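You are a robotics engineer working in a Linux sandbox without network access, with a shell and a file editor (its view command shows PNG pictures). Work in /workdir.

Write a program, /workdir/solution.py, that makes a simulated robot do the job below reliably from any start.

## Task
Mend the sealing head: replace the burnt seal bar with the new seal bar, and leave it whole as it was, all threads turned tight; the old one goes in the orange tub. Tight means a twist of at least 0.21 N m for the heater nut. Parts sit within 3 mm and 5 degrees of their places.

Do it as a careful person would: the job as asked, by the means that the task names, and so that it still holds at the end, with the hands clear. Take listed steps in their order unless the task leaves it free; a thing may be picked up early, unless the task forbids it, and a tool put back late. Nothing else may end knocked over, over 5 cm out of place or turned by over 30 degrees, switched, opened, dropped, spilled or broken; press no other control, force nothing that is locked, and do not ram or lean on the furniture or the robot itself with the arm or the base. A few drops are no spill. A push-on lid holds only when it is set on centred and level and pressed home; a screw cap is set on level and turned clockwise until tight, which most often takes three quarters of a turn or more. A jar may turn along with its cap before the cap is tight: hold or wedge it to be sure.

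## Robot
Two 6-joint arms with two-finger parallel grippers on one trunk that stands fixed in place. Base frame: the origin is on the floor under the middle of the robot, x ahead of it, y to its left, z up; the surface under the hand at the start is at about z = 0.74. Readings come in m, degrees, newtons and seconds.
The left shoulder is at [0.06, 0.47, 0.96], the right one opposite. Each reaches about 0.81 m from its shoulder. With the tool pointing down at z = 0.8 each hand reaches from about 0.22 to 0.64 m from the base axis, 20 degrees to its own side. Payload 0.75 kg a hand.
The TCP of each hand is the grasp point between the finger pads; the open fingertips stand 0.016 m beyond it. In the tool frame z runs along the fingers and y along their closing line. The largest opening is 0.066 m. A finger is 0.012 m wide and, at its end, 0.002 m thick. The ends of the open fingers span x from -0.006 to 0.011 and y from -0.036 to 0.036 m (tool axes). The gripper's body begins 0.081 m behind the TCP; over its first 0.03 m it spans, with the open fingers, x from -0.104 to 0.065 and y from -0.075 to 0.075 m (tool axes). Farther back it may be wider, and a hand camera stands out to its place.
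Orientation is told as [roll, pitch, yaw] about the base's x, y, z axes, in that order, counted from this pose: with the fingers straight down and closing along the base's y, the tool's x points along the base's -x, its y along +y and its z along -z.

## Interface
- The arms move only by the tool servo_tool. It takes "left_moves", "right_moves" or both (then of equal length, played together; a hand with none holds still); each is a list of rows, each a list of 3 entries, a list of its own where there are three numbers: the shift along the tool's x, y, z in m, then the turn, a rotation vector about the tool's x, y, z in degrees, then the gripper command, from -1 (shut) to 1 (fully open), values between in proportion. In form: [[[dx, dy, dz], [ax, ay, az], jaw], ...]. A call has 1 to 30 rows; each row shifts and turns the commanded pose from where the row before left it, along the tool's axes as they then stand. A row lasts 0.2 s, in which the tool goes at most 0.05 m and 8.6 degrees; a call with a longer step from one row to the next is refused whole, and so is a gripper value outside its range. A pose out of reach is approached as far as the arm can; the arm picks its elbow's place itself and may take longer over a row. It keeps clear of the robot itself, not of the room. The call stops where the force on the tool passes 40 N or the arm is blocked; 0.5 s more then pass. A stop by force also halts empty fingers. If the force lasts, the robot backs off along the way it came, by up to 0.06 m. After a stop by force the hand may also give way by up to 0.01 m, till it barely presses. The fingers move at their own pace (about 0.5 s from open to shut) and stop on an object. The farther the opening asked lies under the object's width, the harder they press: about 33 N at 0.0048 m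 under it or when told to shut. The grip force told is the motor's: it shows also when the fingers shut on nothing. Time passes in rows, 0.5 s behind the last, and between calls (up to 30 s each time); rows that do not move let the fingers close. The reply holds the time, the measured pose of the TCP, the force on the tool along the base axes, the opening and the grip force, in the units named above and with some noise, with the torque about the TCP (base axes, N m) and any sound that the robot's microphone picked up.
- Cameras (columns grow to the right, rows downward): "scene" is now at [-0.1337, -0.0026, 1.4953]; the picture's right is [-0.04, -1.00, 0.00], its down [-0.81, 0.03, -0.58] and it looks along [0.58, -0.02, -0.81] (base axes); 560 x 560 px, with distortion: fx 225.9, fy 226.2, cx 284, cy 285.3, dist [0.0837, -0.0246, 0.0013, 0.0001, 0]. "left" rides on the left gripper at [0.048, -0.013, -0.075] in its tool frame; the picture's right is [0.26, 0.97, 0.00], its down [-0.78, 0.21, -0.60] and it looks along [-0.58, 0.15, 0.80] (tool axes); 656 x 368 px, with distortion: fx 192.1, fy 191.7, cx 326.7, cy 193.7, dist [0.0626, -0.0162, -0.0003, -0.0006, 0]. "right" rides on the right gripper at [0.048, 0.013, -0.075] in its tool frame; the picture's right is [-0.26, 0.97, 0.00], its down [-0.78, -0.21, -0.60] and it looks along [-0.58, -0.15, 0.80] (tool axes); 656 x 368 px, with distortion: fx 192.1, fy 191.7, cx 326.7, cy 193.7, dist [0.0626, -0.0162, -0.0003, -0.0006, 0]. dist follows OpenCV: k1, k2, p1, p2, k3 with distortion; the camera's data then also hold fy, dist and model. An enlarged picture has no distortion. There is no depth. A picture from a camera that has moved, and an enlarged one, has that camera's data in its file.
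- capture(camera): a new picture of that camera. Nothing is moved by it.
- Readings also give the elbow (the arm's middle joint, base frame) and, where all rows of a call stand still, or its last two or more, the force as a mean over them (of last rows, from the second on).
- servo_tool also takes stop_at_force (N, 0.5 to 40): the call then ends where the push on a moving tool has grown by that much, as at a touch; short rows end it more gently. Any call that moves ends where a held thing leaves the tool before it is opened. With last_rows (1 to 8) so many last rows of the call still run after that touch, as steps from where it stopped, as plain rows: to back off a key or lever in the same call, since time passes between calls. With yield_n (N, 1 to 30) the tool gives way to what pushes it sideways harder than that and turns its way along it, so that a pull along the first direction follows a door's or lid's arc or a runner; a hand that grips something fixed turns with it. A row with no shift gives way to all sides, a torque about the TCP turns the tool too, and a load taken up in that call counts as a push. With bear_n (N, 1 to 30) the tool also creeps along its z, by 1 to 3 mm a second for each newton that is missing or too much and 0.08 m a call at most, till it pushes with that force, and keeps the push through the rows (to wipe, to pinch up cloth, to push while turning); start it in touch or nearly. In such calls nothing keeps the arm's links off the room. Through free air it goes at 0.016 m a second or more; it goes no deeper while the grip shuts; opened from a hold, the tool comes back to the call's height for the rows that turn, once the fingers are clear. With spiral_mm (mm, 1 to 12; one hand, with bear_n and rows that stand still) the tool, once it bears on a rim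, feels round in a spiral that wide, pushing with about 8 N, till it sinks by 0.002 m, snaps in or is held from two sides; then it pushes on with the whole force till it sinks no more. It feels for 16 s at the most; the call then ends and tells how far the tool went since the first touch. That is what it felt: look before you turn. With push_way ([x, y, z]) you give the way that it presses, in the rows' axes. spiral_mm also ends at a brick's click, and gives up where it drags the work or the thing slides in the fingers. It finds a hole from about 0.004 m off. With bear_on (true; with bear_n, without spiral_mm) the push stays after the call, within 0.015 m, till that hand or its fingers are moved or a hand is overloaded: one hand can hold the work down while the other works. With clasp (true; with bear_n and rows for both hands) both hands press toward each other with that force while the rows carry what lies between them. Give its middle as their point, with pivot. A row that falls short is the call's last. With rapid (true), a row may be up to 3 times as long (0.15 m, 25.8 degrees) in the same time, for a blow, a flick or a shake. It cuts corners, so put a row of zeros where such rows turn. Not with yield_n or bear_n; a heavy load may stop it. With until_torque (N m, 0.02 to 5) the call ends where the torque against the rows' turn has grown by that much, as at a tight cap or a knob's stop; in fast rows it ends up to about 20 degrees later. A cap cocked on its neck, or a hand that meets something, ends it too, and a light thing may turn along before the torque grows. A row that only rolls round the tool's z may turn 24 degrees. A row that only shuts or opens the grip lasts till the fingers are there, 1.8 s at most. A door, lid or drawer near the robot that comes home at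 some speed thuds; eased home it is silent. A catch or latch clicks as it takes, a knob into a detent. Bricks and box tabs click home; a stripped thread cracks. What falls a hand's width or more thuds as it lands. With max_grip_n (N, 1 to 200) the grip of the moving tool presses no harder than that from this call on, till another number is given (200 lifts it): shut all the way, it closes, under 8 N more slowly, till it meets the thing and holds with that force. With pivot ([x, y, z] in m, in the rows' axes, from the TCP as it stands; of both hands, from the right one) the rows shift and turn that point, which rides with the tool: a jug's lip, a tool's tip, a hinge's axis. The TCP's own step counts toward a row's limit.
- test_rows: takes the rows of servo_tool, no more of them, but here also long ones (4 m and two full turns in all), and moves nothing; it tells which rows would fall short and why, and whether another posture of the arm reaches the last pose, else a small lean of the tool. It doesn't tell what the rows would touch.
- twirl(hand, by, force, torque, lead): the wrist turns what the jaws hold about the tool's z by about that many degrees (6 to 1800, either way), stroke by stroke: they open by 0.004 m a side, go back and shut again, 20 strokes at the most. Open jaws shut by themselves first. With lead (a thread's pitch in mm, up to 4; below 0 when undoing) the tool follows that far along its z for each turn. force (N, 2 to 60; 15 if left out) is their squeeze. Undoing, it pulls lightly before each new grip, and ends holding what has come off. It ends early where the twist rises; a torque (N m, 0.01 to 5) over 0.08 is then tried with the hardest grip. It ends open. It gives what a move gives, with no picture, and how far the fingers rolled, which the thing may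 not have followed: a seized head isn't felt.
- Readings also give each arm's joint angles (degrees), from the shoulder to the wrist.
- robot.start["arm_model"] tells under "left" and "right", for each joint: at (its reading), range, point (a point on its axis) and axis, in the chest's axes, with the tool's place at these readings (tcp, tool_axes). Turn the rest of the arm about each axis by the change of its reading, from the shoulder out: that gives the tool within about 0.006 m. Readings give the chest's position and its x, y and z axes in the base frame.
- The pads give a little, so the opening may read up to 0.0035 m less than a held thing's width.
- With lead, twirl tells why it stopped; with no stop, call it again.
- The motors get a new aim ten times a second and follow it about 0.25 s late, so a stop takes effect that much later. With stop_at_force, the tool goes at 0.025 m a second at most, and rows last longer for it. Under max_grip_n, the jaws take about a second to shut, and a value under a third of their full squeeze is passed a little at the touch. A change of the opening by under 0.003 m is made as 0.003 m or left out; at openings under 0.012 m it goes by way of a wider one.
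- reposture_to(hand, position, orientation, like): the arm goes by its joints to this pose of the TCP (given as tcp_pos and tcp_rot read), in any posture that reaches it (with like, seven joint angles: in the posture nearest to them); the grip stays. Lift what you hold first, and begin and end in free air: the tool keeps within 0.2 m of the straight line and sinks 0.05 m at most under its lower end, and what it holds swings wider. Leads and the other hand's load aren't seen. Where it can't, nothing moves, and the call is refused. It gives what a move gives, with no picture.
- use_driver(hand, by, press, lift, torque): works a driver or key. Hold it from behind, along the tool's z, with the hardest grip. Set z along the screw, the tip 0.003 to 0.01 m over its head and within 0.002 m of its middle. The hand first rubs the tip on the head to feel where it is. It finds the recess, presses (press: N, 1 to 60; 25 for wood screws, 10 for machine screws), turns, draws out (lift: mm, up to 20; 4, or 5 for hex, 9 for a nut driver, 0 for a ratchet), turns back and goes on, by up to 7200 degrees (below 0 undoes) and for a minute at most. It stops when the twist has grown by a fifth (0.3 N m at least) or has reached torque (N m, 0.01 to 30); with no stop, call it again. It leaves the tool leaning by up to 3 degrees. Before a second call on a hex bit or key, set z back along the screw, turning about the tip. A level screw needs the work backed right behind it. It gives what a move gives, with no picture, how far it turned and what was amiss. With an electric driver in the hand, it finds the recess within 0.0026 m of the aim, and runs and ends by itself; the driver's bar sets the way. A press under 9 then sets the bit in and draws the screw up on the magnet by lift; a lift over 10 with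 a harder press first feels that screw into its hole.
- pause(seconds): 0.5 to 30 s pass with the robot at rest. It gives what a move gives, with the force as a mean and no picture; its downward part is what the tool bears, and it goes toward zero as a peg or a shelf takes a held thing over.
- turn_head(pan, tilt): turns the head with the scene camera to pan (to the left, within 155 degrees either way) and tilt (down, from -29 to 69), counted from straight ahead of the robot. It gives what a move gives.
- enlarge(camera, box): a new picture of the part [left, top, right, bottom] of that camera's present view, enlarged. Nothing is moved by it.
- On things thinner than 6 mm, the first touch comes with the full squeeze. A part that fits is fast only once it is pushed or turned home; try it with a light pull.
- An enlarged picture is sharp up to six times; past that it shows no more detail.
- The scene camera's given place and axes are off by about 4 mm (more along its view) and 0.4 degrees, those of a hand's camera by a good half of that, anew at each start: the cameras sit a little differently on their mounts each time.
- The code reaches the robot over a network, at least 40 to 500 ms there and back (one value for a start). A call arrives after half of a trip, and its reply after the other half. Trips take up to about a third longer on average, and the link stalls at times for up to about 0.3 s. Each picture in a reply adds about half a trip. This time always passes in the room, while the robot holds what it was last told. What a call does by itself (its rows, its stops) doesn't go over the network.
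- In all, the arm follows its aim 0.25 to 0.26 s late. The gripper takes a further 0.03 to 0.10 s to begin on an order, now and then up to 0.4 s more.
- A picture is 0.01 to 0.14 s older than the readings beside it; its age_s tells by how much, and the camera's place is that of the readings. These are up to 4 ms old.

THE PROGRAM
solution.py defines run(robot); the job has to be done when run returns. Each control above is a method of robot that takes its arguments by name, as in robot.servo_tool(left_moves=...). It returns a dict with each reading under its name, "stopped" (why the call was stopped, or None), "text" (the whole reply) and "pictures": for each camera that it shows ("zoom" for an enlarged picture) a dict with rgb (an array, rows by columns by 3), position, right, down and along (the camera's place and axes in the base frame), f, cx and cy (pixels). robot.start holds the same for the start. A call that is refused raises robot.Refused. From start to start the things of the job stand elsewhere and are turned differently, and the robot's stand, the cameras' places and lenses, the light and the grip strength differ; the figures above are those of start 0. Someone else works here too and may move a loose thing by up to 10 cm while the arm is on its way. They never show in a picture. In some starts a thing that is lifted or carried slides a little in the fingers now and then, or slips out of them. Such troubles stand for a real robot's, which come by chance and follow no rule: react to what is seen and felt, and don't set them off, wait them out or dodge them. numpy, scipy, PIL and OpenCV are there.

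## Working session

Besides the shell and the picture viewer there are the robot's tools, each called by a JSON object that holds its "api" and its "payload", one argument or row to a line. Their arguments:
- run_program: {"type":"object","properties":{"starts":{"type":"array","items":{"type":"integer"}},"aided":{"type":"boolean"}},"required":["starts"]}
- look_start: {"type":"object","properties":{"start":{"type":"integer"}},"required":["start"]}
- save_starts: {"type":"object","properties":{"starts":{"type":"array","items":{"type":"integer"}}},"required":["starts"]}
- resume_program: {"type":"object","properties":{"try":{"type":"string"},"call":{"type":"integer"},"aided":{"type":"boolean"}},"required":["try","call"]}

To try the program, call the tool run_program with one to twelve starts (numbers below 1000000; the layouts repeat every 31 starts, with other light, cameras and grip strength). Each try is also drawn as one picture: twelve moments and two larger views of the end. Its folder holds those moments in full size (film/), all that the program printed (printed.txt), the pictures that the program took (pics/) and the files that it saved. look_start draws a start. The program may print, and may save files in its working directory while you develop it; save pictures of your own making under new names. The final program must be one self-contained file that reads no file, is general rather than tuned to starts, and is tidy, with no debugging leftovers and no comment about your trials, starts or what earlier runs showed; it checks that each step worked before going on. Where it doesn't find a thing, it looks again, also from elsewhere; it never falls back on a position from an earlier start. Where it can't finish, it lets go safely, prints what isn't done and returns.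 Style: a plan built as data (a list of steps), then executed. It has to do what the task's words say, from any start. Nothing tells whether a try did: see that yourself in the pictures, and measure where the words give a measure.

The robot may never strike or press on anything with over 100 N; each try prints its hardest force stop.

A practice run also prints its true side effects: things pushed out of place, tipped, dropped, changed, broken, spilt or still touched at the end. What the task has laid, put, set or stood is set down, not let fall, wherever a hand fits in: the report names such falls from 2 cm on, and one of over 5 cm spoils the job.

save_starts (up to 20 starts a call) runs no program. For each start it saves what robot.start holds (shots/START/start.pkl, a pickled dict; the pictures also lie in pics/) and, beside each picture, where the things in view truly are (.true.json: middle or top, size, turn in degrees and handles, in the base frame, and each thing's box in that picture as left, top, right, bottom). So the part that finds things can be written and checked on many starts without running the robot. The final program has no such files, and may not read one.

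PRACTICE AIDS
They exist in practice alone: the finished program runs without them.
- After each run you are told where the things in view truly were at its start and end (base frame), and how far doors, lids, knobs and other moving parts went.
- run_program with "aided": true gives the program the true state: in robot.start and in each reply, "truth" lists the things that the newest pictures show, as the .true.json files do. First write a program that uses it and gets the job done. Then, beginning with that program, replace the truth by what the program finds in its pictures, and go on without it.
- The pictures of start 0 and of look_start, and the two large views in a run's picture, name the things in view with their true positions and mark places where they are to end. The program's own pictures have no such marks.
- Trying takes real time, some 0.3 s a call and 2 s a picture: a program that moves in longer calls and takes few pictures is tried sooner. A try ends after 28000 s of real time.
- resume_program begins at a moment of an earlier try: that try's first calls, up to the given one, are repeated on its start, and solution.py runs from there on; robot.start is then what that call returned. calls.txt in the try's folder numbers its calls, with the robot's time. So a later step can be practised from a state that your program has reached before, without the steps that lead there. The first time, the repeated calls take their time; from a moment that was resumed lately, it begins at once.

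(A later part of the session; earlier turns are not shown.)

```bash
cd /workdir; cat src/e_survey.py src/f_job.py
```

```text
# ---------------------------------------------------------------- the table from above

def disc(cells):
    return cv2.getStructuringElement(cv2.MORPH_ELLIPSE, (cells, cells))


class Survey:
    """A map of the table, made of three enlarged pictures of the scene camera."""
    CELL, FAR, LEFT = 0.002, 0.74, 0.56
    STRIPS = np.array([-0.36, 0.0, 0.36])

    def __init__(self, views):
        self.views = views
        y, x = np.meshgrid(np.arange(self.LEFT, -self.LEFT, -self.CELL), np.arange(self.FAR, 0.16, -self.CELL))
        self.points = np.dstack([x, y, np.full_like(x, TABLE)])
        colour = np.choose(np.abs(y[..., None] - self.STRIPS).argmin(-1)[..., None], [
            sample(view.channel("any"), view.pixels(apply(inv(view.pose), self.points))) for view in views])
        self.colour = colour = cv2.GaussianBlur(colour, (0, 0), 1.0)
        tint = -colour[..., 1:].mean(-1)
        usual = np.median(tint[tint > 0.06])
        green = (tint > 0.3 * usual) & (colour[..., 1] < -0.1 * usual)
        self.green = cv2.morphologyEx(green.astype(np.uint8), cv2.MORPH_OPEN, disc(5))
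        self.top = cv2.fillConvexPoly(np.zeros_like(self.green), cv2.convexHull(cv2.findNonZero(self.green)), 1)
        slope = norm(np.dstack(np.gradient(colour * [0.5, 1, 1], axis=(0, 1))))
        even = cv2.morphologyEx(((slope < 0.012) & (self.green < self.top)).astype(np.uint8), cv2.MORPH_OPEN, disc(5))
        _, labels, stats, _ = cv2.connectedComponentsWithStats(even)
        board = even & (stats[labels, cv2.CC_STAT_AREA] > 0.03 / self.CELL ** 2)
        self.ground = self.green | board

    def distances(self, mask):
        return cv2.distanceTransform(np.pad(mask, 1), cv2.DIST_L2, 5)[1:-1, 1:-1] * self.CELL

    def cells(self, points):
        return ([self.LEFT, self.FAR] - np.asarray(points)[..., 1::-1]) / self.CELL

    def read(self, layer, points):
        return sample(layer, self.cells(points))[..., 0]

    def view_of(self, T):
        return self.views[np.abs(T[1, 3] - self.STRIPS).argmin()]

    def along_rays(self, points, z):
        """The points at height z that the scene camera sees in the same place."""
        eye = self.views[0].pose[:3, 3]
        return eye + (points - eye) * (z - eye[2]) / (points[..., 2:] - eye[2])

    def blurred(self, mask, width):
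        return cv2.GaussianBlur(mask.astype(np.float32), (0, 0), width / self.CELL)

    def cover(self, points):
        """The cells that a thing with these corners hides, with a margin."""
        hull = cv2.convexHull(self.cells(self.along_rays(points, TABLE)).astype(np.int32))
        return cv2.dilate(cv2.fillConvexPoly(np.zeros_like(self.top), hull, 1), disc(13)) > 0

    def patches(self, thing, skipped):
        """For each cell: how much of the thing's colour lies about it."""
        share = self.blurred(thing.colour(*cv2.split(self.colour)) & (self.ground < self.top) & ~skipped, thing.patch)
        return share * (self.blurred(self.ground, 0.03) > 0.3) if thing.alone else share

    def changes(self, thing, skipped):
        """For each cell: how much has changed about it since the thing was lost, above all to its colour."""
        changed = (norm(self.colour - thing.before) > 0.12) & (self.ground < self.top) & ~skipped
        changed = cv2.morphologyEx(changed.astype(np.uint8), cv2.MORPH_OPEN, disc(3))
        return self.blurred(changed * (0.5 + 0.5 * thing.colour(*cv2.split(self.colour))), thing.patch)

    def refine(self, T, solids):
        """The best pose on the table close to T, and the share of the outline that shows there."""
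        T, score = search(self.view_of(T), T, solids, [0.01, 0.01, 0.001, 0.01, 0.01, 0.3], 0.015, SMALL_TWISTS, 2)
        return level(*T[:2, 3], TABLE, yaw_of(T)), score

    def find(self, thing, solids, patches):
        """The poses at which a thing may lie, and their ratings: its outline is tried on the best patches."""
        found = []
        places = self.along_rays(self.points, TABLE + corners_of(solids)[:, 2].max() / 2)
        for _ in range(6):
            peak = np.unravel_index(patches.argmax(), patches.shape)
            if patches[peak] < 0.12:
                break
            T = level(*places[peak][:2], TABLE)
            rough = [level(*self.along_rays(guess[:3, 3], TABLE), yaw_of(guess))
                     for guess in guesses(self.view_of(T), T, solids, 0.015 + 0.6 * thing.length, thing.twists())]
            T, score = best(self.refine(T, solids) for T in rough)
            if thing.repeats == 1:
                T, score = best([(T, score), self.refine(T @ level(0, 0, 0, np.pi), solids)])
            found.append((T, score + patches[peak] / 2))
            patches[norm(places - places[peak]) < 0.02 + thing.length] = 0
        return found

    def relief(self, solids, margin, floor):
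        """For each cell: how high these solids reach over it or within a margin of it."""
        layer = np.full(self.top.shape, floor, np.float32)
        for points in sorted((solid.points for solid in solids), key=lambda points: points[:, 2].max()):
            cv2.fillConvexPoly(layer, cv2.convexHull(self.cells(points).round().astype(np.int32)), points[:, 2].max())
        return cv2.dilate(layer, disc(2 * round(margin / self.CELL) + 1))

    def depth(self, relief, points):
        """How far the deepest of these points lies under the relief."""
        return np.max(self.read(relief, points[None]) - points[:, 2])

    def clearance(self, corners):
        """How far each cell is from all that stands on the green, but for the thing with these corners."""
        return self.distances(self.green | (self.distances(self.top) < 0.01) | self.cover(corners))


# ---------------------------------------------------------------- looking

WORKPLACE = np.array([0.36, 0.0])
WIDE, NARROW = 0.17, 0.05


def grip_on(T, height, yaw=0.0):
    return T @ level(0, 0, height, yaw) @ pose(R=DOWN)


def rolled(degrees):
    return pose(R=turn([degrees * DEG, 0, 0]))


def way_it_lies(views, thing, spots, faces, taken):
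    """A thing's pose, on one of these faces and near one of these spots but not a taken one; and its support."""
    middle = pose((0, 0, -thing.height / 2))
    solids, rough = placed(thing.details, middle, seen=True), []

    def merit(view, T):
        return support(view, T, solids) * (T[2, 3] > TABLE and norm(taken - T[:3, 3]).min() > 0.018)

    def judge(T):
        fits = [search(view, T, solids, [0.006] * 3 + [10 * DEG] * 3, 0.08, count=2)[0] for view in views]
        scores = list(map(merit, views, fits))
        return fits[np.argmax(scores)], sum(scores)

    for view in views:
        found = []
        for face in faces:
            shape = placed(solids, rolled(face), seen=True)
            for spot, twist in product(spots, np.arange(0, 360 / (1 if face % 180 else thing.repeats), 30)):
                for guess in guesses(view, pose(spot), shape, 0.2, (twist + np.array([-10, 0, 10])) * DEG, 2):
                    T = fit(view, guess, shape, [0.015] * 3 + [20 * DEG] * 3)[0] @ rolled(face)
                    found.append((T, merit(view, T)))
        rough += [T for T, _ in sorted(found, key=lambda result: -result[1])[:4]]
    T, score = best(map(judge, rough))
    for _ in range(2):
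        T, score = best([(T, score)] + [judge(T @ rolled(face)) for face in (0, 90, 180, -90)])
    return T @ middle, score


class Job:
    """The robot and what it knows of the table."""

    def __init__(self, robot):
        self.robot, self.reading = robot, robot.start
        self.arms = {side: Arm(self, side) for side in ("left", "right")}
        self.lens = View(robot.start["pictures"]["scene"])
        self.things = make_things()
        self.head, self.tub = self.things["head"], self.things["tub"]
        self.chart, self.charted, self.clutter, self.home = None, False, False, None
        self.aspect = 15 * DEG

    def call(self, name, **arguments):
        reply = getattr(self.robot, name)(**arguments)
        if "left_tcp_pos" in reply:
            self.reading = reply
        return reply

    def enlarge(self, camera, lens, points, margin):
        uv = lens.pixels(apply(inv(lens.pose), points))
        lo = np.clip(uv.min(0) - margin, 0, lens.size - 30)
        hi = np.clip(uv.max(0) + margin, lo + 30, lens.size)
        reply = self.call("enlarge", camera=camera, box=[int(k) for k in (*lo, *hi)])
        return View(reply["pictures"]["zoom"])

    def solids(self, thing, doubtful=None):
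        """A thing's shape; for the head, with the parts that are in it now, of which a doubtful one only hides."""
        if thing is not self.head:
            return thing.solids
        parts = [solid for part in self.things.values() if part.fitted for solid in placed(
            part.solids, raised(pose(part.seat), part.rise), seen=not part.close_fit and part is not doubtful)]
        return CARRIER + parts + ([] if self.things["heater block"].fitted else POCKET)

    def corners(self, thing):
        return apply(thing.pose @ thing.lean, corners_of(self.solids(thing)))

    def others(self, thing):
        return [other for other in self.things.values() if other is not thing and other.pose is not None]

    def obstacles(self, thing, filled=False):
        """The solids of all else that lies on the table; the tub may count as filled."""
        return [solid for other in self.others(thing)
                for solid in placed(self.solids(other), other.pose @ other.lean, seen=filled)]

    def seat(self, part):
        return self.head.pose @ pose(part.seat)

    def place_of(self, thing):
        return raised(self.seat(thing), thing.rise) if thing.fitted else thing.pose

    def nearest_arm(self, *poses):
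        return min(self.arms.values(), key=lambda arm: max(map(arm.distance, poses)))

    def stand_back(self, arm):
        """Take the hand to its own side, out of the scene camera's view and the other arm's way."""
        rest = grip_on(level(0.28, 0.44 * np.sign(arm.chain.shoulder[1]), TABLE), 0.21)
        T = arm.pose()
        if norm(T[:2, 3] - rest[:2, 3]) > 0.04 or T[2, 3] < rest[2, 3] - 0.04:
            if T[2, 3] < TABLE + 0.12:
                arm.move(backed(T, TABLE + 0.13 - T[2, 3]), pace=0.015)
            arm.move(rest, pace=0.045)

    def make_way_for(self, arm):
        for other in self.arms.values():
            if other is not arm:
                self.stand_back(other)

    def survey(self):
        """Map the table, unless nothing has been moved since the last map."""
        if self.charted:
            return
        for arm in self.arms.values():
            self.stand_back(arm)
        self.chart = Survey([self.enlarge("scene", self.lens, box(0.29, (y - 0.2, y + 0.2), (TABLE, TABLE + 0.05))
                                          + [0.46, 0, 0], 4) for y in Survey.STRIPS])
        self.locate(self.head)
        self.locate(self.tub)
        self.charted = True

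    def covered(self, things):
        return np.any([self.chart.cover(self.corners(thing)) for thing in things] + [self.chart.top < 0], 0)

    def lose(self, thing):
        """From now on the thing is to be sought where it was, and wherever the map has changed."""
        place = self.chart.cover(thing.corners(self.place_of(thing)))
        thing.before = np.where(place[..., None], np.inf, self.chart.colour)

    def locate(self, thing):
        """Find a thing in the map. What a hand has measured stays, unless the thing has moved."""
        others, lost = self.others(thing), thing.before is not None
        if thing.fallen() and not lost:
            return
        patches = self.chart.patches(thing, self.covered(others) | self.clutter & thing.alone)
        if lost:
            patches = np.maximum(patches / 4, self.chart.changes(thing, self.covered(o for o in others if o.alone)))
        found = sorted(((thing.pose, rating + 0.15) if thing.lies_at(T) else (T, rating) for T, rating in
                        self.chart.find(thing, self.solids(thing), patches)), key=lambda result: -result[1])
        T = best([(thing.pose, thing.rating)] + found)[0]
        if thing.alone and (T is None or lost):
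            hidden = [self.head.pose @ pose((x, y, 0)) for x in (-0.05, 0.05) for y in (-0.04, 0.04)]
            self.seek(thing, [T for T, _ in found if self.nearest_arm(T).distance(T) < 0.7][:4] + hidden)
        elif T is None:
            raise Trouble(f"the {thing.name} is not to be seen", 2)
        elif T is not thing.pose:
            thing.place(T)

    def seek(self, part, places):
        """Look for a part at these places with a hand camera, till it is plain to see."""
        results, self.aspect = [(None, 30)], -self.aspect
        for T in places:
            if best(results)[1] < 60:
                results.append(self.examine(part, apply(T, [0, 0, part.height / 2])))
        if best(results)[0] is None:
            raise Trouble(f"the {part.name} is not to be seen", len(places) // 2)
        part.place(best(results)[0])
        part.before = None

    def examine(self, part, place):
        """Look at a place of the map from three sides; by the head, the part may lie higher up and leaning."""
        by_head = self.near_head(place, 0.13)
        spots = self.chart.along_rays(place, TABLE + np.array([[0.015], [0.038], [0.07]])[:3 if by_head else 1])
        arm, views = self.nearest_arm(pose(spots.mean(0))), []
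        x, y, _ = spots.mean(0) - arm.chain.shoulder
        reach = np.clip(np.hypot(x, y), 0.28, 0.58)
        over = level(*arm.chain.shoulder[:2], TABLE, np.arctan2(y, x)) @ pose((reach, 0, 0))
        self.make_way_for(arm)
        arm.opening = 0.066
        arm.move(at_height(arm.pose(), max(arm.pose()[2, 3], TABLE + 0.11)))
        for side in np.array([90, 0, -90]) * DEG + self.aspect:
            arm.move(grip_on(over, 0.12, side) @ pose((0.06, 0, 0)), pace=0.045)
            if by_head and (inv(arm.pose()) @ self.head.pose)[0, 3] < 0:
                with suppress(Trouble):
                    self.look_at_head(arm, WIDE)
            around = [Solid(ring(*spot[:2], part.length, [spot[2]]), "any", opaque=False) for spot in spots]
            views.append(self.picture(arm, np.eye(4), around, 0.22, self.obstacles(part)))
        taken = np.array([apply(self.place_of(other), [0, 0, other.height / 2]) for other in self.things.values()
                          if other.alone and other is not part and (other.fitted or other.pose is not None)])
        return way_it_lies(views, part, spots, (0, 45, 90, 135, 180) if by_head else part.faces, taken)

    def near_head(self, point, distance=0.17):
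        return norm(point[:2] - self.head.pose[:2, 3]) < distance

    def picture(self, arm, T, solids, spread, obstacles=()):
        """A hand camera's view of the solids at this pose, past obstacles and the part in that hand."""
        view = arm.view(apply(T, corners_of([solid for solid in solids if solid.channel])), 8 + 190 * spread)
        view.screens += placed(obstacles, inv(view.pose))
        if arm.load:
            view.screens += placed(arm.load.solids, inv(view.pose) @ arm.carried())
        return view

    def look_at(self, arm, thing, spread):
        """Measure a thing that lies loose."""
        solids, wide = thing.shape(thing.lean), spread > NARROW
        slack = [0.02, 0.02, 0.01, 6 * DEG, 6 * DEG, 15 * DEG] if wide else [0.005] * 3 + [6 * DEG] * 3
        view = self.picture(arm, thing.pose, solids, spread)
        T, score = search(view, thing.pose, solids, slack, spread, thing.twists(10 * wide))
        if score < (0.35 if thing.fallen() or not thing.alone else 0.45):
            self.lose(thing)
            raise Trouble(f"the {thing.name} is not where it was")
        thing.place(T @ thing.lean)

    def look_at_head(self, arm, spread, doubtful=None):
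        """Measure the head. As it stands level on the table, it also shows the errors of the arm's readings."""
        old, tight = self.head.pose, arm.sighted
        solids = self.solids(self.head, doubtful)
        view = self.picture(arm, old, solids, spread)
        T, score = search(view, old, solids, [0.02, 0.02, 0.006, 2 * DEG, 2 * DEG, 10 * DEG] + PLAY, spread,
                          SMALL_TWISTS)
        if score < 0.5 or not tight:
            other, better = search(view, old, solids, [0.03, 0.03, 0.015, 6 * DEG, 6 * DEG, 15 * DEG] + PLAY, WIDE,
                                   np.arange(-8, 9, 4) * DEG)
            if better > score + 0.1 * tight - 0.05:
                T, score, tight = other, better, False
        if score < 0.35:
            raise Trouble("the head is not where it was")
        seen, q, before = inv(arm.pose()) @ T, arm.joints(), arm.offsets
        give = np.array([0.05, 0.05, 0.5] if arm.sighted else [0.007, 0.007, 0.5 * DEG])

        def head(x):
            return level(*(old[:2, 3] + x[6:8]), TABLE, yaw_of(old) + x[8])

        def misses(x):
            return np.r_[gap(arm.chain.fk(q + x[:6]) @ seen, head(x)) / ([3e-4] * 3 + [0.004] * 3),
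                         (x[:6] - before) / ((0.5 if tight else 2.5) * DEG), x[6:] / give]

        x = least_squares(misses, np.r_[before, 0, 0, 0]).x
        arm.offsets, arm.sighted, self.head.pose = x[:6], True, head(x)

    def look_at_seat(self, arm, part):
        """Measure how a part sits in the head: its pose against its seat."""
        self.look_at_head(arm, WIDE, part)
        seat, spread = self.place_of(part), 0.08
        slack = [0.001, 0.001, 0.008, DEG, DEG, DEG] if part.thread else [0.002, 0.002, 0.003] + [4 * DEG] * 3
        T, score = search(self.picture(arm, seat, part.solids, spread), seat, part.solids, slack, spread)
        if score < 0.35:
            raise Trouble(f"the {part.name} does not show in its place")
        return inv(self.seat(part)) @ T

    def look_at_load(self, arm):
        """Measure how the held part sits between the fingers."""
        tool, solids = arm.pose(), arm.load.shape(arm.held)
        view = arm.view(apply(tool, corners_of(solids)), 22)
        slack = [0.006, 0.002, 0.006, 0.4 * DEG, (4 if arm.load.thread else 8) * DEG, 0.4 * DEG]
        T, score = search(view, tool, solids, slack, 0.08)
        for pitch in np.array([10, -10, 20, -20]) * DEG:
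            if score < 0.55:
                T, score = best([(T, score), search(view, tool @ pose(R=turn([0, pitch, 0])), solids, slack, 0.08)])
        if score < 0.35:
            raise Trouble(f"the {arm.load.name} does not show in the hand")
        arm.held = inv(tool) @ T @ arm.held
```

```bash
cd /workdir; cat src/g_moves.py
```

```text
# ---------------------------------------------------------------- handling

LONGEST = 0.583          # the arm's span, shoulder to wrist, at which it still works well
BOARD = 0.008            # its thickness
TIP, NOD = 52 * DEG, 24 * DEG    # the tool's lean when it tips a fallen part over, and back when it takes it
CLEARANCE = 0.0096       # of the open fingers around a part, both sides together
STROKE, PITCH = 330 * DEG, 0.00125
RUN_DOWN = 1950 * DEG    # from the top of its thread, a nut surely turns this far before it bears
SNUG, FIRM, TIGHT = 0.15, 0.25, 0.34     # N m, as read with the wrist's own friction


def grasp_for(arm, poses, height, yaws=(0, np.pi), longest=LONGEST, nod=0.0, hindrance=lambda G: 0):
    """The tool's pose on a thing that is to be held at all these poses: upright, or leaning to reach."""
    def cost(option):
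        yaw, pitch, roll = option
        G = backed(grip_on(np.eye(4), height - 0.008, yaw) @ pose(R=turn([roll, pitch, 0])), 0.008)
        excess = 40 * max(0, max(arm.chain.span(T @ G) for T in poses) - longest) + 100 * hindrance(G)
        return excess + abs(pitch - nod) + 3 * abs(roll) + 0.3 * abs(np.sin(yaw - yaws[0])), G

    def handiness(option):
        return option[0] + 0.05 * sum(arm.chain.posture(T @ option[1])[5] ** 2 for T in poses)

    leans = [(pitch * DEG, roll * DEG) for pitch in range(-36, 37, 3) for roll in (0, -8, 8)]
    return min((min((cost((yaw, *lean)) for lean in leans), key=lambda option: option[0]) for yaw in yaws),
               key=handiness)[1]


def close_in(arm, target, look, distances=(0.085, 0.03)):
    """Go to the pose that `target` gives, looking from each of two distances on the way."""
    for distance, spread in zip(distances, (WIDE, NARROW)):
        arm.move(backed(target(), distance))
        look(spread)
    arm.move(backed(target(), 0.021), pace=0.01)
    arm.settle(backed(target(), 0.021), 0.002, 0.004)
    arm.move(target(), pace=0.008)
    if (inv(arm.pose()) @ target())[2, 3] > 0.007:
        raise Trouble("the fingers have met something")
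    arm.settle(target(), 0.001)


def close_in_on_seat(job, arm, part, G):
    job.make_way_for(arm)
    arm.opening = part.width + CLEARANCE
    close_in(arm, lambda: job.place_of(part) @ G, lambda spread: job.look_at_head(arm, spread),
             (0.15 - part.seat[2] - part.grip, max(0.03, 0.1 - part.seat[2] - part.grip)))


def check_width(arm, width, name, margin=0.003):
    if abs(arm.width() - width) > margin:
        raise Trouble(f"the {name} is not between the fingers")


def take_hold(arm, part, T):
    """Shut the fingers on the part that lies at T, which squares it up and centres it between them."""
    held = inv(arm.pose()) @ T
    line = held[1, :3]
    axis = line * ([1, 1, 0] if part.thread and abs(line[2]) < 0.7 else np.abs(line) == np.abs(line).max())
    held = pose(R=turn(np.cross(held[:3, :3] @ axis / norm(axis), [0, 1, 0]))) @ held
    ys = part.corners(held)[:, 1]
    arm.grip(0)
    check_width(arm, np.ptp(ys), part.name, 0.003 if part.fitted else 0.012)
    arm.held, arm.gauge = pose((0, -(ys.min() + ys.max()) / 2, 0)) @ held, arm.width()


def safe_heights(job, arm, tools):
    """For each pose of the tool: the least height at which the hand and its load keep clear of all else."""
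    part, relief = arm.load, job.chart.relief(job.obstacles(arm.load, filled=True), 0.014, TABLE + BOARD)
    load = [box(x, (-part.width / 2, part.width / 2), (0, part.height)) for x in np.linspace(0, part.length, 5)]
    points = np.vstack([apply(arm.held, np.vstack(load)), hand(arm.width())])
    return np.array([T[2, 3] + job.chart.depth(relief, apply(T, points)) + 0.013 for T in tools])


def rise_clear(job, arm):
    height = safe_heights(job, arm, [arm.pose()])[0]
    for _ in range(2):
        if arm.pose()[2, 3] < height - 0.004:
            arm.move(at_height(arm.pose(), height), pace=0.005)


def lift(job, arm, part):
    """Raise the gripped part till it is free, and see how it sits in the hand."""
    job.lose(part)
    arm.load, part.fitted, part.rise, part.pose = part, False, 0.0, None
    rise_clear(job, arm)
    check_width(arm, arm.gauge, part.name, 0.012)
    arm.gauge = arm.width()
    job.look_at_load(arm)


def pick_from_table(job, arm, part):
    """Take a loose part, clear of all else; one that has fallen over, best by its ends."""
    short, slant = part.length < 0.032, part.slant(part.lean)
    yaws, nod = np.arange(0, 360, 15 if part.thread else 90 if short else 180) * DEG, 0.0
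    if short and abs(slant) > 20 * DEG:
        yaws, nod = np.array([-np.sign(slant) * 90, 0, 180]) * DEG, min(NOD, abs(slant))
    relief = job.chart.relief(job.obstacles(part), 0.004, 0.0)

    def opening(G):
        return min(0.066, np.ptp(part.corners(inv(G) @ part.lean)[:, 1]) + 0.018)

    def hindrance(G):
        return max(0, job.chart.depth(relief, apply(part.pose @ G, hand(opening(G)))))

    G = grasp_for(arm, [part.pose], part.grip, yaws, nod=nod, hindrance=hindrance)
    job.make_way_for(arm)
    arm.opening = opening(G)
    close_in(arm, lambda: part.pose @ G, lambda spread: job.look_at(arm, part, spread))
    take_hold(arm, part, part.pose @ part.lean)
    lift(job, arm, part)


def pick_from_head(job, arm, part):
    """Take a part out of the head, if a light pull shows it to be free."""
    close_in_on_seat(job, arm, part, grasp_for(arm, [job.seat(part)], part.grip))
    take_hold(arm, part, job.place_of(part))
    start = arm.pose()
    arm.move(raised(start, 0.016), pace=0.004, free=False)
    if arm.pose()[2, 3] < start[2, 3] + 0.006:
        part.rise /= 2
        raise Trouble(f"the {part.name} is stuck in the head")
    lift(job, arm, part)


def strain(arm, T):
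    """How awkward it is to hold the load at T: by a twisted or folded wrist, or a long span."""
    tool = T @ inv(arm.held)
    bend, twist = arm.chain.posture(tool)[4:]
    excess = [abs(twist) - 160 * DEG, abs(bend - 70 * DEG) - 40 * DEG, arm.chain.span(tool) - LONGEST]
    return 0.3 * abs(twist) + np.maximum(0, excess) @ [10, 30, 100]


def handiest(arm, T, lean=np.eye(4)):
    return min(T @ lean, T @ level(0, 0, 0, np.pi) @ lean, key=lambda T: strain(arm, T))


def stance(arm):
    """How the held part is to meet the table: upright, or tipped towards that as far as the hand can lean."""
    hanging = pose(R=DOWN) @ arm.held
    lean = rolled((roll_of(hanging) - np.clip(arm.load.slant(hanging), -TIP, TIP)) / DEG)
    return raised(lean, -arm.load.lowest(lean))


def free_spot(job, arm, partner=None):
    """A pose for the held part on open ground: handy for this arm, or else within a partner's reach as well."""
    chart, lean, options = job.chart, stance(arm), []
    space = chart.distances(chart.ground * (chart.relief(job.obstacles(arm.load), 0, 0) == 0))
    points, body = chart.points[::3, ::3], apply(lean @ inv(arm.held), BODY)
    needs = [((x, 0, 0), 0) for x in np.linspace(-1, 1, 5) * arm.load.length] + [(p, 0.03) for p in body if p[2] < 0.05]
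    reach, distance = norm(points[..., :2] - arm.chain.shoulder[:2]), norm(points[..., :2] - WORKPLACE)
    excess = [reach - 0.46, 0.3 - reach, points[..., 0] - 0.47, 0.2 - distance]
    if partner:
        excess = [reach - 0.58, norm(points[..., :2] - partner.chain.shoulder[:2]) - 0.58]
    for yaw in np.arange(0, 360, 30) * DEG:
        room = np.min([chart.read(space, points + turn([0, 0, yaw]) @ p) + spare for p, spare in needs], 0)
        cost = (distance + 4 * np.maximum(0, excess).sum(0)
                + 12 * np.maximum(0, 0.05 - room) + 60 * np.maximum(0, 0.034 - room))
        x, y, _ = points[np.unravel_index(cost.argmin(), cost.shape)]
        on_board = not chart.green[tuple(chart.cells([x, y]).round().astype(int)[::-1])]
        T = level(x, y, TABLE + BOARD * on_board, yaw) @ lean
        options.append((cost.min() + 0.05 * strain(arm, T), T))
    return min(options, key=lambda option: option[0])[1]


def check_load(arm):
    check_width(arm, arm.gauge, arm.load.name)


def carry_over(job, arm, T):
    """Bring the held part to T, or just clear of what lies there; on the way it stays low, lest it fall far."""
    rise_clear(job, arm)
    tools = [arm.chain.fk(q) for q in arm.chain.course(arm.joints() + arm.offsets, T @ inv(arm.held), 0.01)]
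    heights = maximum_filter1d(safe_heights(job, arm, tools), 3)
    heights[[0, -1]] = np.maximum(heights[[0, -1]], [tools[0][2, 3], tools[-1][2, 3]])
    arm.move(*map(at_height, tools, heights), pace=0.011)
    check_load(arm)


def release(arm):
    arm.grip(min(0.066, arm.width() + CLEARANCE))
    arm.load = None


def set_down(job, arm, T):
    """Stand the held part at T, and see that it stays there."""
    part, job.charted = arm.load, False
    carry_over(job, arm, raised(T, 0.015))
    with suppress(Trouble):
        job.look_at_load(arm)
    arm.move(raised(T, -0.004) @ inv(arm.held), pace=0.008, free=False)
    check_load(arm)
    if part.lowest(arm.carried()) > part.lowest(T) + 0.013:
        job.chart.ground[job.chart.cover(part.corners(T))] = 0
        raise Trouble(f"something lies under the {part.name}")
    part.place(pose(arm.carried()[:3, 3], T[:3, :3]))
    release(arm)
    arm.move(backed(arm.pose(), 0.035), pace=0.01)
    if abs(part.slant(T)) > 5 * DEG:
        return job.seek(part, [part.pose])
    part.before = None
    job.look_at(arm, part, WIDE)


def sits_square(arm):
    """Whether the held part is fit to be put into the head."""
    return (tilt_of(pose(R=DOWN) @ arm.held) < 6 * DEG and abs(arm.held[0, 3]) < 0.005
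            and abs(arm.held[2, 3] - arm.load.grip) < 0.0065 and abs(arm.gauge - arm.load.width) < 0.003)


def way_in(job, arm):
    """The turn of the held part in its seat.

    A nut tips easily about the fingers' closing line. That line is laid along the arm, the way
    that the hand is pushed when it meets something.
    """
    part, seat = arm.load, job.seat(arm.load)
    if not part.thread:
        return inv(seat) @ handiest(arm, seat)

    def cost(twist):
        tool = seat @ twist @ inv(arm.held)
        return abs(np.cos(arm.chain.posture(tool)[5])) - tool[:2, 0] @ (seat - job.head.pose)[:2, 3]

    return min((level(0, 0, 0, yaw) for yaw in np.arange(0, 360, 10) * DEG), key=cost)


def look_past_load(job, arm, tool):
    """Measure the head from beside this pose of the tool; past a long part, from farther off at first."""
    aside = 0.6 * arm.load.length * np.sign((inv(tool) @ pose(arm.chain.shoulder))[1, 3])
    shifts = [(-0.033, 0, 0)] if arm.load.thread else [(0, 2 * aside, 0), (0.025, aside, 0)]
    for shift, spread in zip(shifts, (WIDE, NARROW)):
        carry_over(job, arm, at_height(tool @ pose(shift) @ arm.held, TABLE + 0.095))
        job.look_at_head(arm, spread)


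def insert(job, arm):
    """Lower the held part into its place in the head, and let it go once it is seen to be there."""
    part, twist = arm.load, way_in(job, arm)

    def tool(height):
        return job.seat(part) @ twist @ pose((0, 0, height)) @ inv(arm.held)

    def height(along=0.0):
        return apply(arm.carried(), [along, 0, 0])[2] - job.seat(part)[2, 3]

    def look():
        """Measure afresh how high the part's higher end stands over its seat."""
        check_load(arm)
        job.look_at_load(arm)
        if part.close_fit:
            job.look_at_head(arm, NARROW)
        return max(height(-part.length), height(part.length))

    for _ in range(4):
        look_past_load(job, arm, tool(0))
        arm.move(tool(part.entry + 0.008), pace=0.01)
        look()
        if not sits_square(arm):
            break
        arm.settle(tool(part.entry + 0.005), 0.0005)
        arm.move(tool(part.entry - 0.007), pace=0.003, free=False)
        if look() > part.entry - 0.003:
            arm.feel_in()
            if look() > part.entry - 0.003:
                continue
        if part.close_fit:
            arm.wiggle()
        else:
            arm.move(raised(arm.pose(), part.thread - 0.003 - height()), pace=0.004, free=False)
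        if (height() + look()) / 2 < part.thread + (0.0015 if part.close_fit else 0.0035):
            release(arm)
            part.fitted, part.rise, part.lean, part.before, job.charted = True, part.thread, pose(), None, False
            return arm.move(backed(arm.pose(), 0.03), pace=0.008)
    raise Trouble(f"the {part.name} does not go in")


def centre_on(job, arm, nut):
    """Bring the open fingers round a nut on its stud, so that it lies on the wrist's axis."""
    sits = job.look_at_seat(arm, nut)
    nut.rise = np.clip((nut.rise + sits[2, 3]) / 2, 0, nut.thread)
    x, y, _ = apply(job.seat(nut), sits[:3, 3])
    target = grip_on(level(x, y, job.seat(nut)[2, 3]), turning_height(nut), yaw_of(arm.pose()) + np.pi)
    arm.settle(target, 0.0008, 0.0015, 3)
    arm.relax()


def turning_height(nut):
    """The grasp point's height over the seat, at which the fingertips clear the block's top plate."""
    return 0.0245 + 0.6 * nut.rise


def wind_back(job, arm, nut, to):
    arm.relax()
    arm.roll(to, nut.width + CLEARANCE, until_torque=0.3)
    centre_on(job, arm, nut)


def reach_for(job, nut):
    """Bring the nearer hand round a nut on its stud; return that arm."""
    arm = job.nearest_arm(job.seat(nut))
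    close_in_on_seat(job, arm, nut, grasp_for(arm, [job.seat(nut)], turning_height(nut) - nut.rise))
    job.charted = False
    return arm


def spin(job, arm, nut, angle):
    """Turn a nut by strokes of the wrist: anticlockwise for an angle over 0, else only till it bears."""
    strokes = int(abs(angle) / STROKE) + 1
    half, lead = angle / strokes / 2, PITCH * angle / strokes / (2 * np.pi)
    for _ in range(strokes):
        wind_back(job, arm, nut, -half)
        free = arm.roll(half, 0, 0.002 - lead, **({"until_torque": SNUG} if angle < 0 else {}))
        check_width(arm, nut.width, nut.name)
        nut.rise, nut.to_go = np.clip(nut.rise + lead, 0, nut.thread), nut.to_go + 2 * half
        if angle < 0 and not free:
            return


def twist(job, arm, nut, torque):
    """Turn a nut clockwise till it resists with this torque, or stays firm under slipping fingers.

    A stroke also ends where the fingers begin to roll off the nut. Return the angle that it all took.
    """
    felt, angle = [0, 0, 0], 0
    for _ in range(4):
        wind_back(job, arm, nut, STROKE / 2)
        arm.grip(0)
        check_width(arm, nut.width, nut.name)
        end, least = angle + STROKE - 20 * DEG, arm.width() - 0.0006
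        while angle < end and arm.width() > least:
            step = (20 if max(felt[-2:]) < 0.11 else 6) * DEG
            arm.play([((0, 0, 0), (0, 0, step))])
            felt.append(arm.get("wrist_torque")[2])
            angle += step
            if np.mean(felt[-3:]) > torque or np.count_nonzero(np.array(felt) > FIRM) > 12:
                return angle
        if max(felt[-3:]) > torque:
            return angle
    let_go_of(job, arm, nut)
    raise Setback(f"the {nut.name} does not get tight")


def let_go_of(job, arm, nut):
    """Open the fingers, see how high the nut stands on its stud, and draw the hand back."""
    arm.relax()
    release(arm)
    nut.rise = np.clip(job.look_at_seat(arm, nut)[2, 3], 0, nut.thread)
    arm.move(backed(arm.pose(), 0.025), pace=0.008)


def drag_head(job, goal):
    """Slide the head over the table by its heater block, bearing part of its weight."""
    block = job.things["heater block"]
    arm = job.nearest_arm(job.head.pose, goal)
    G = grasp_for(arm, [job.seat(block), goal @ pose(block.seat)], block.grip + 0.002, longest=0.57)
    close_in_on_seat(job, arm, block, G)
    job.home, job.charted = job.head.pose if job.home is None else job.home, False
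    arm.grip(0)
    check_width(arm, block.width, block.name)
    held, rest = inv(arm.pose()) @ job.head.pose, (goal - job.head.pose)[:2, 3]
    arm.move(goal @ inv(held), pace=0.008, free=False, force=(*13 * rest / norm(rest), 8))
    T = arm.pose() @ held
    job.head.pose = level(*T[:2, 3], TABLE, yaw_of(T))
    arm.relax()
    release(arm)
    arm.move(backed(arm.pose(), 0.05), pace=0.01)
    job.look_at_head(arm, WIDE)
```

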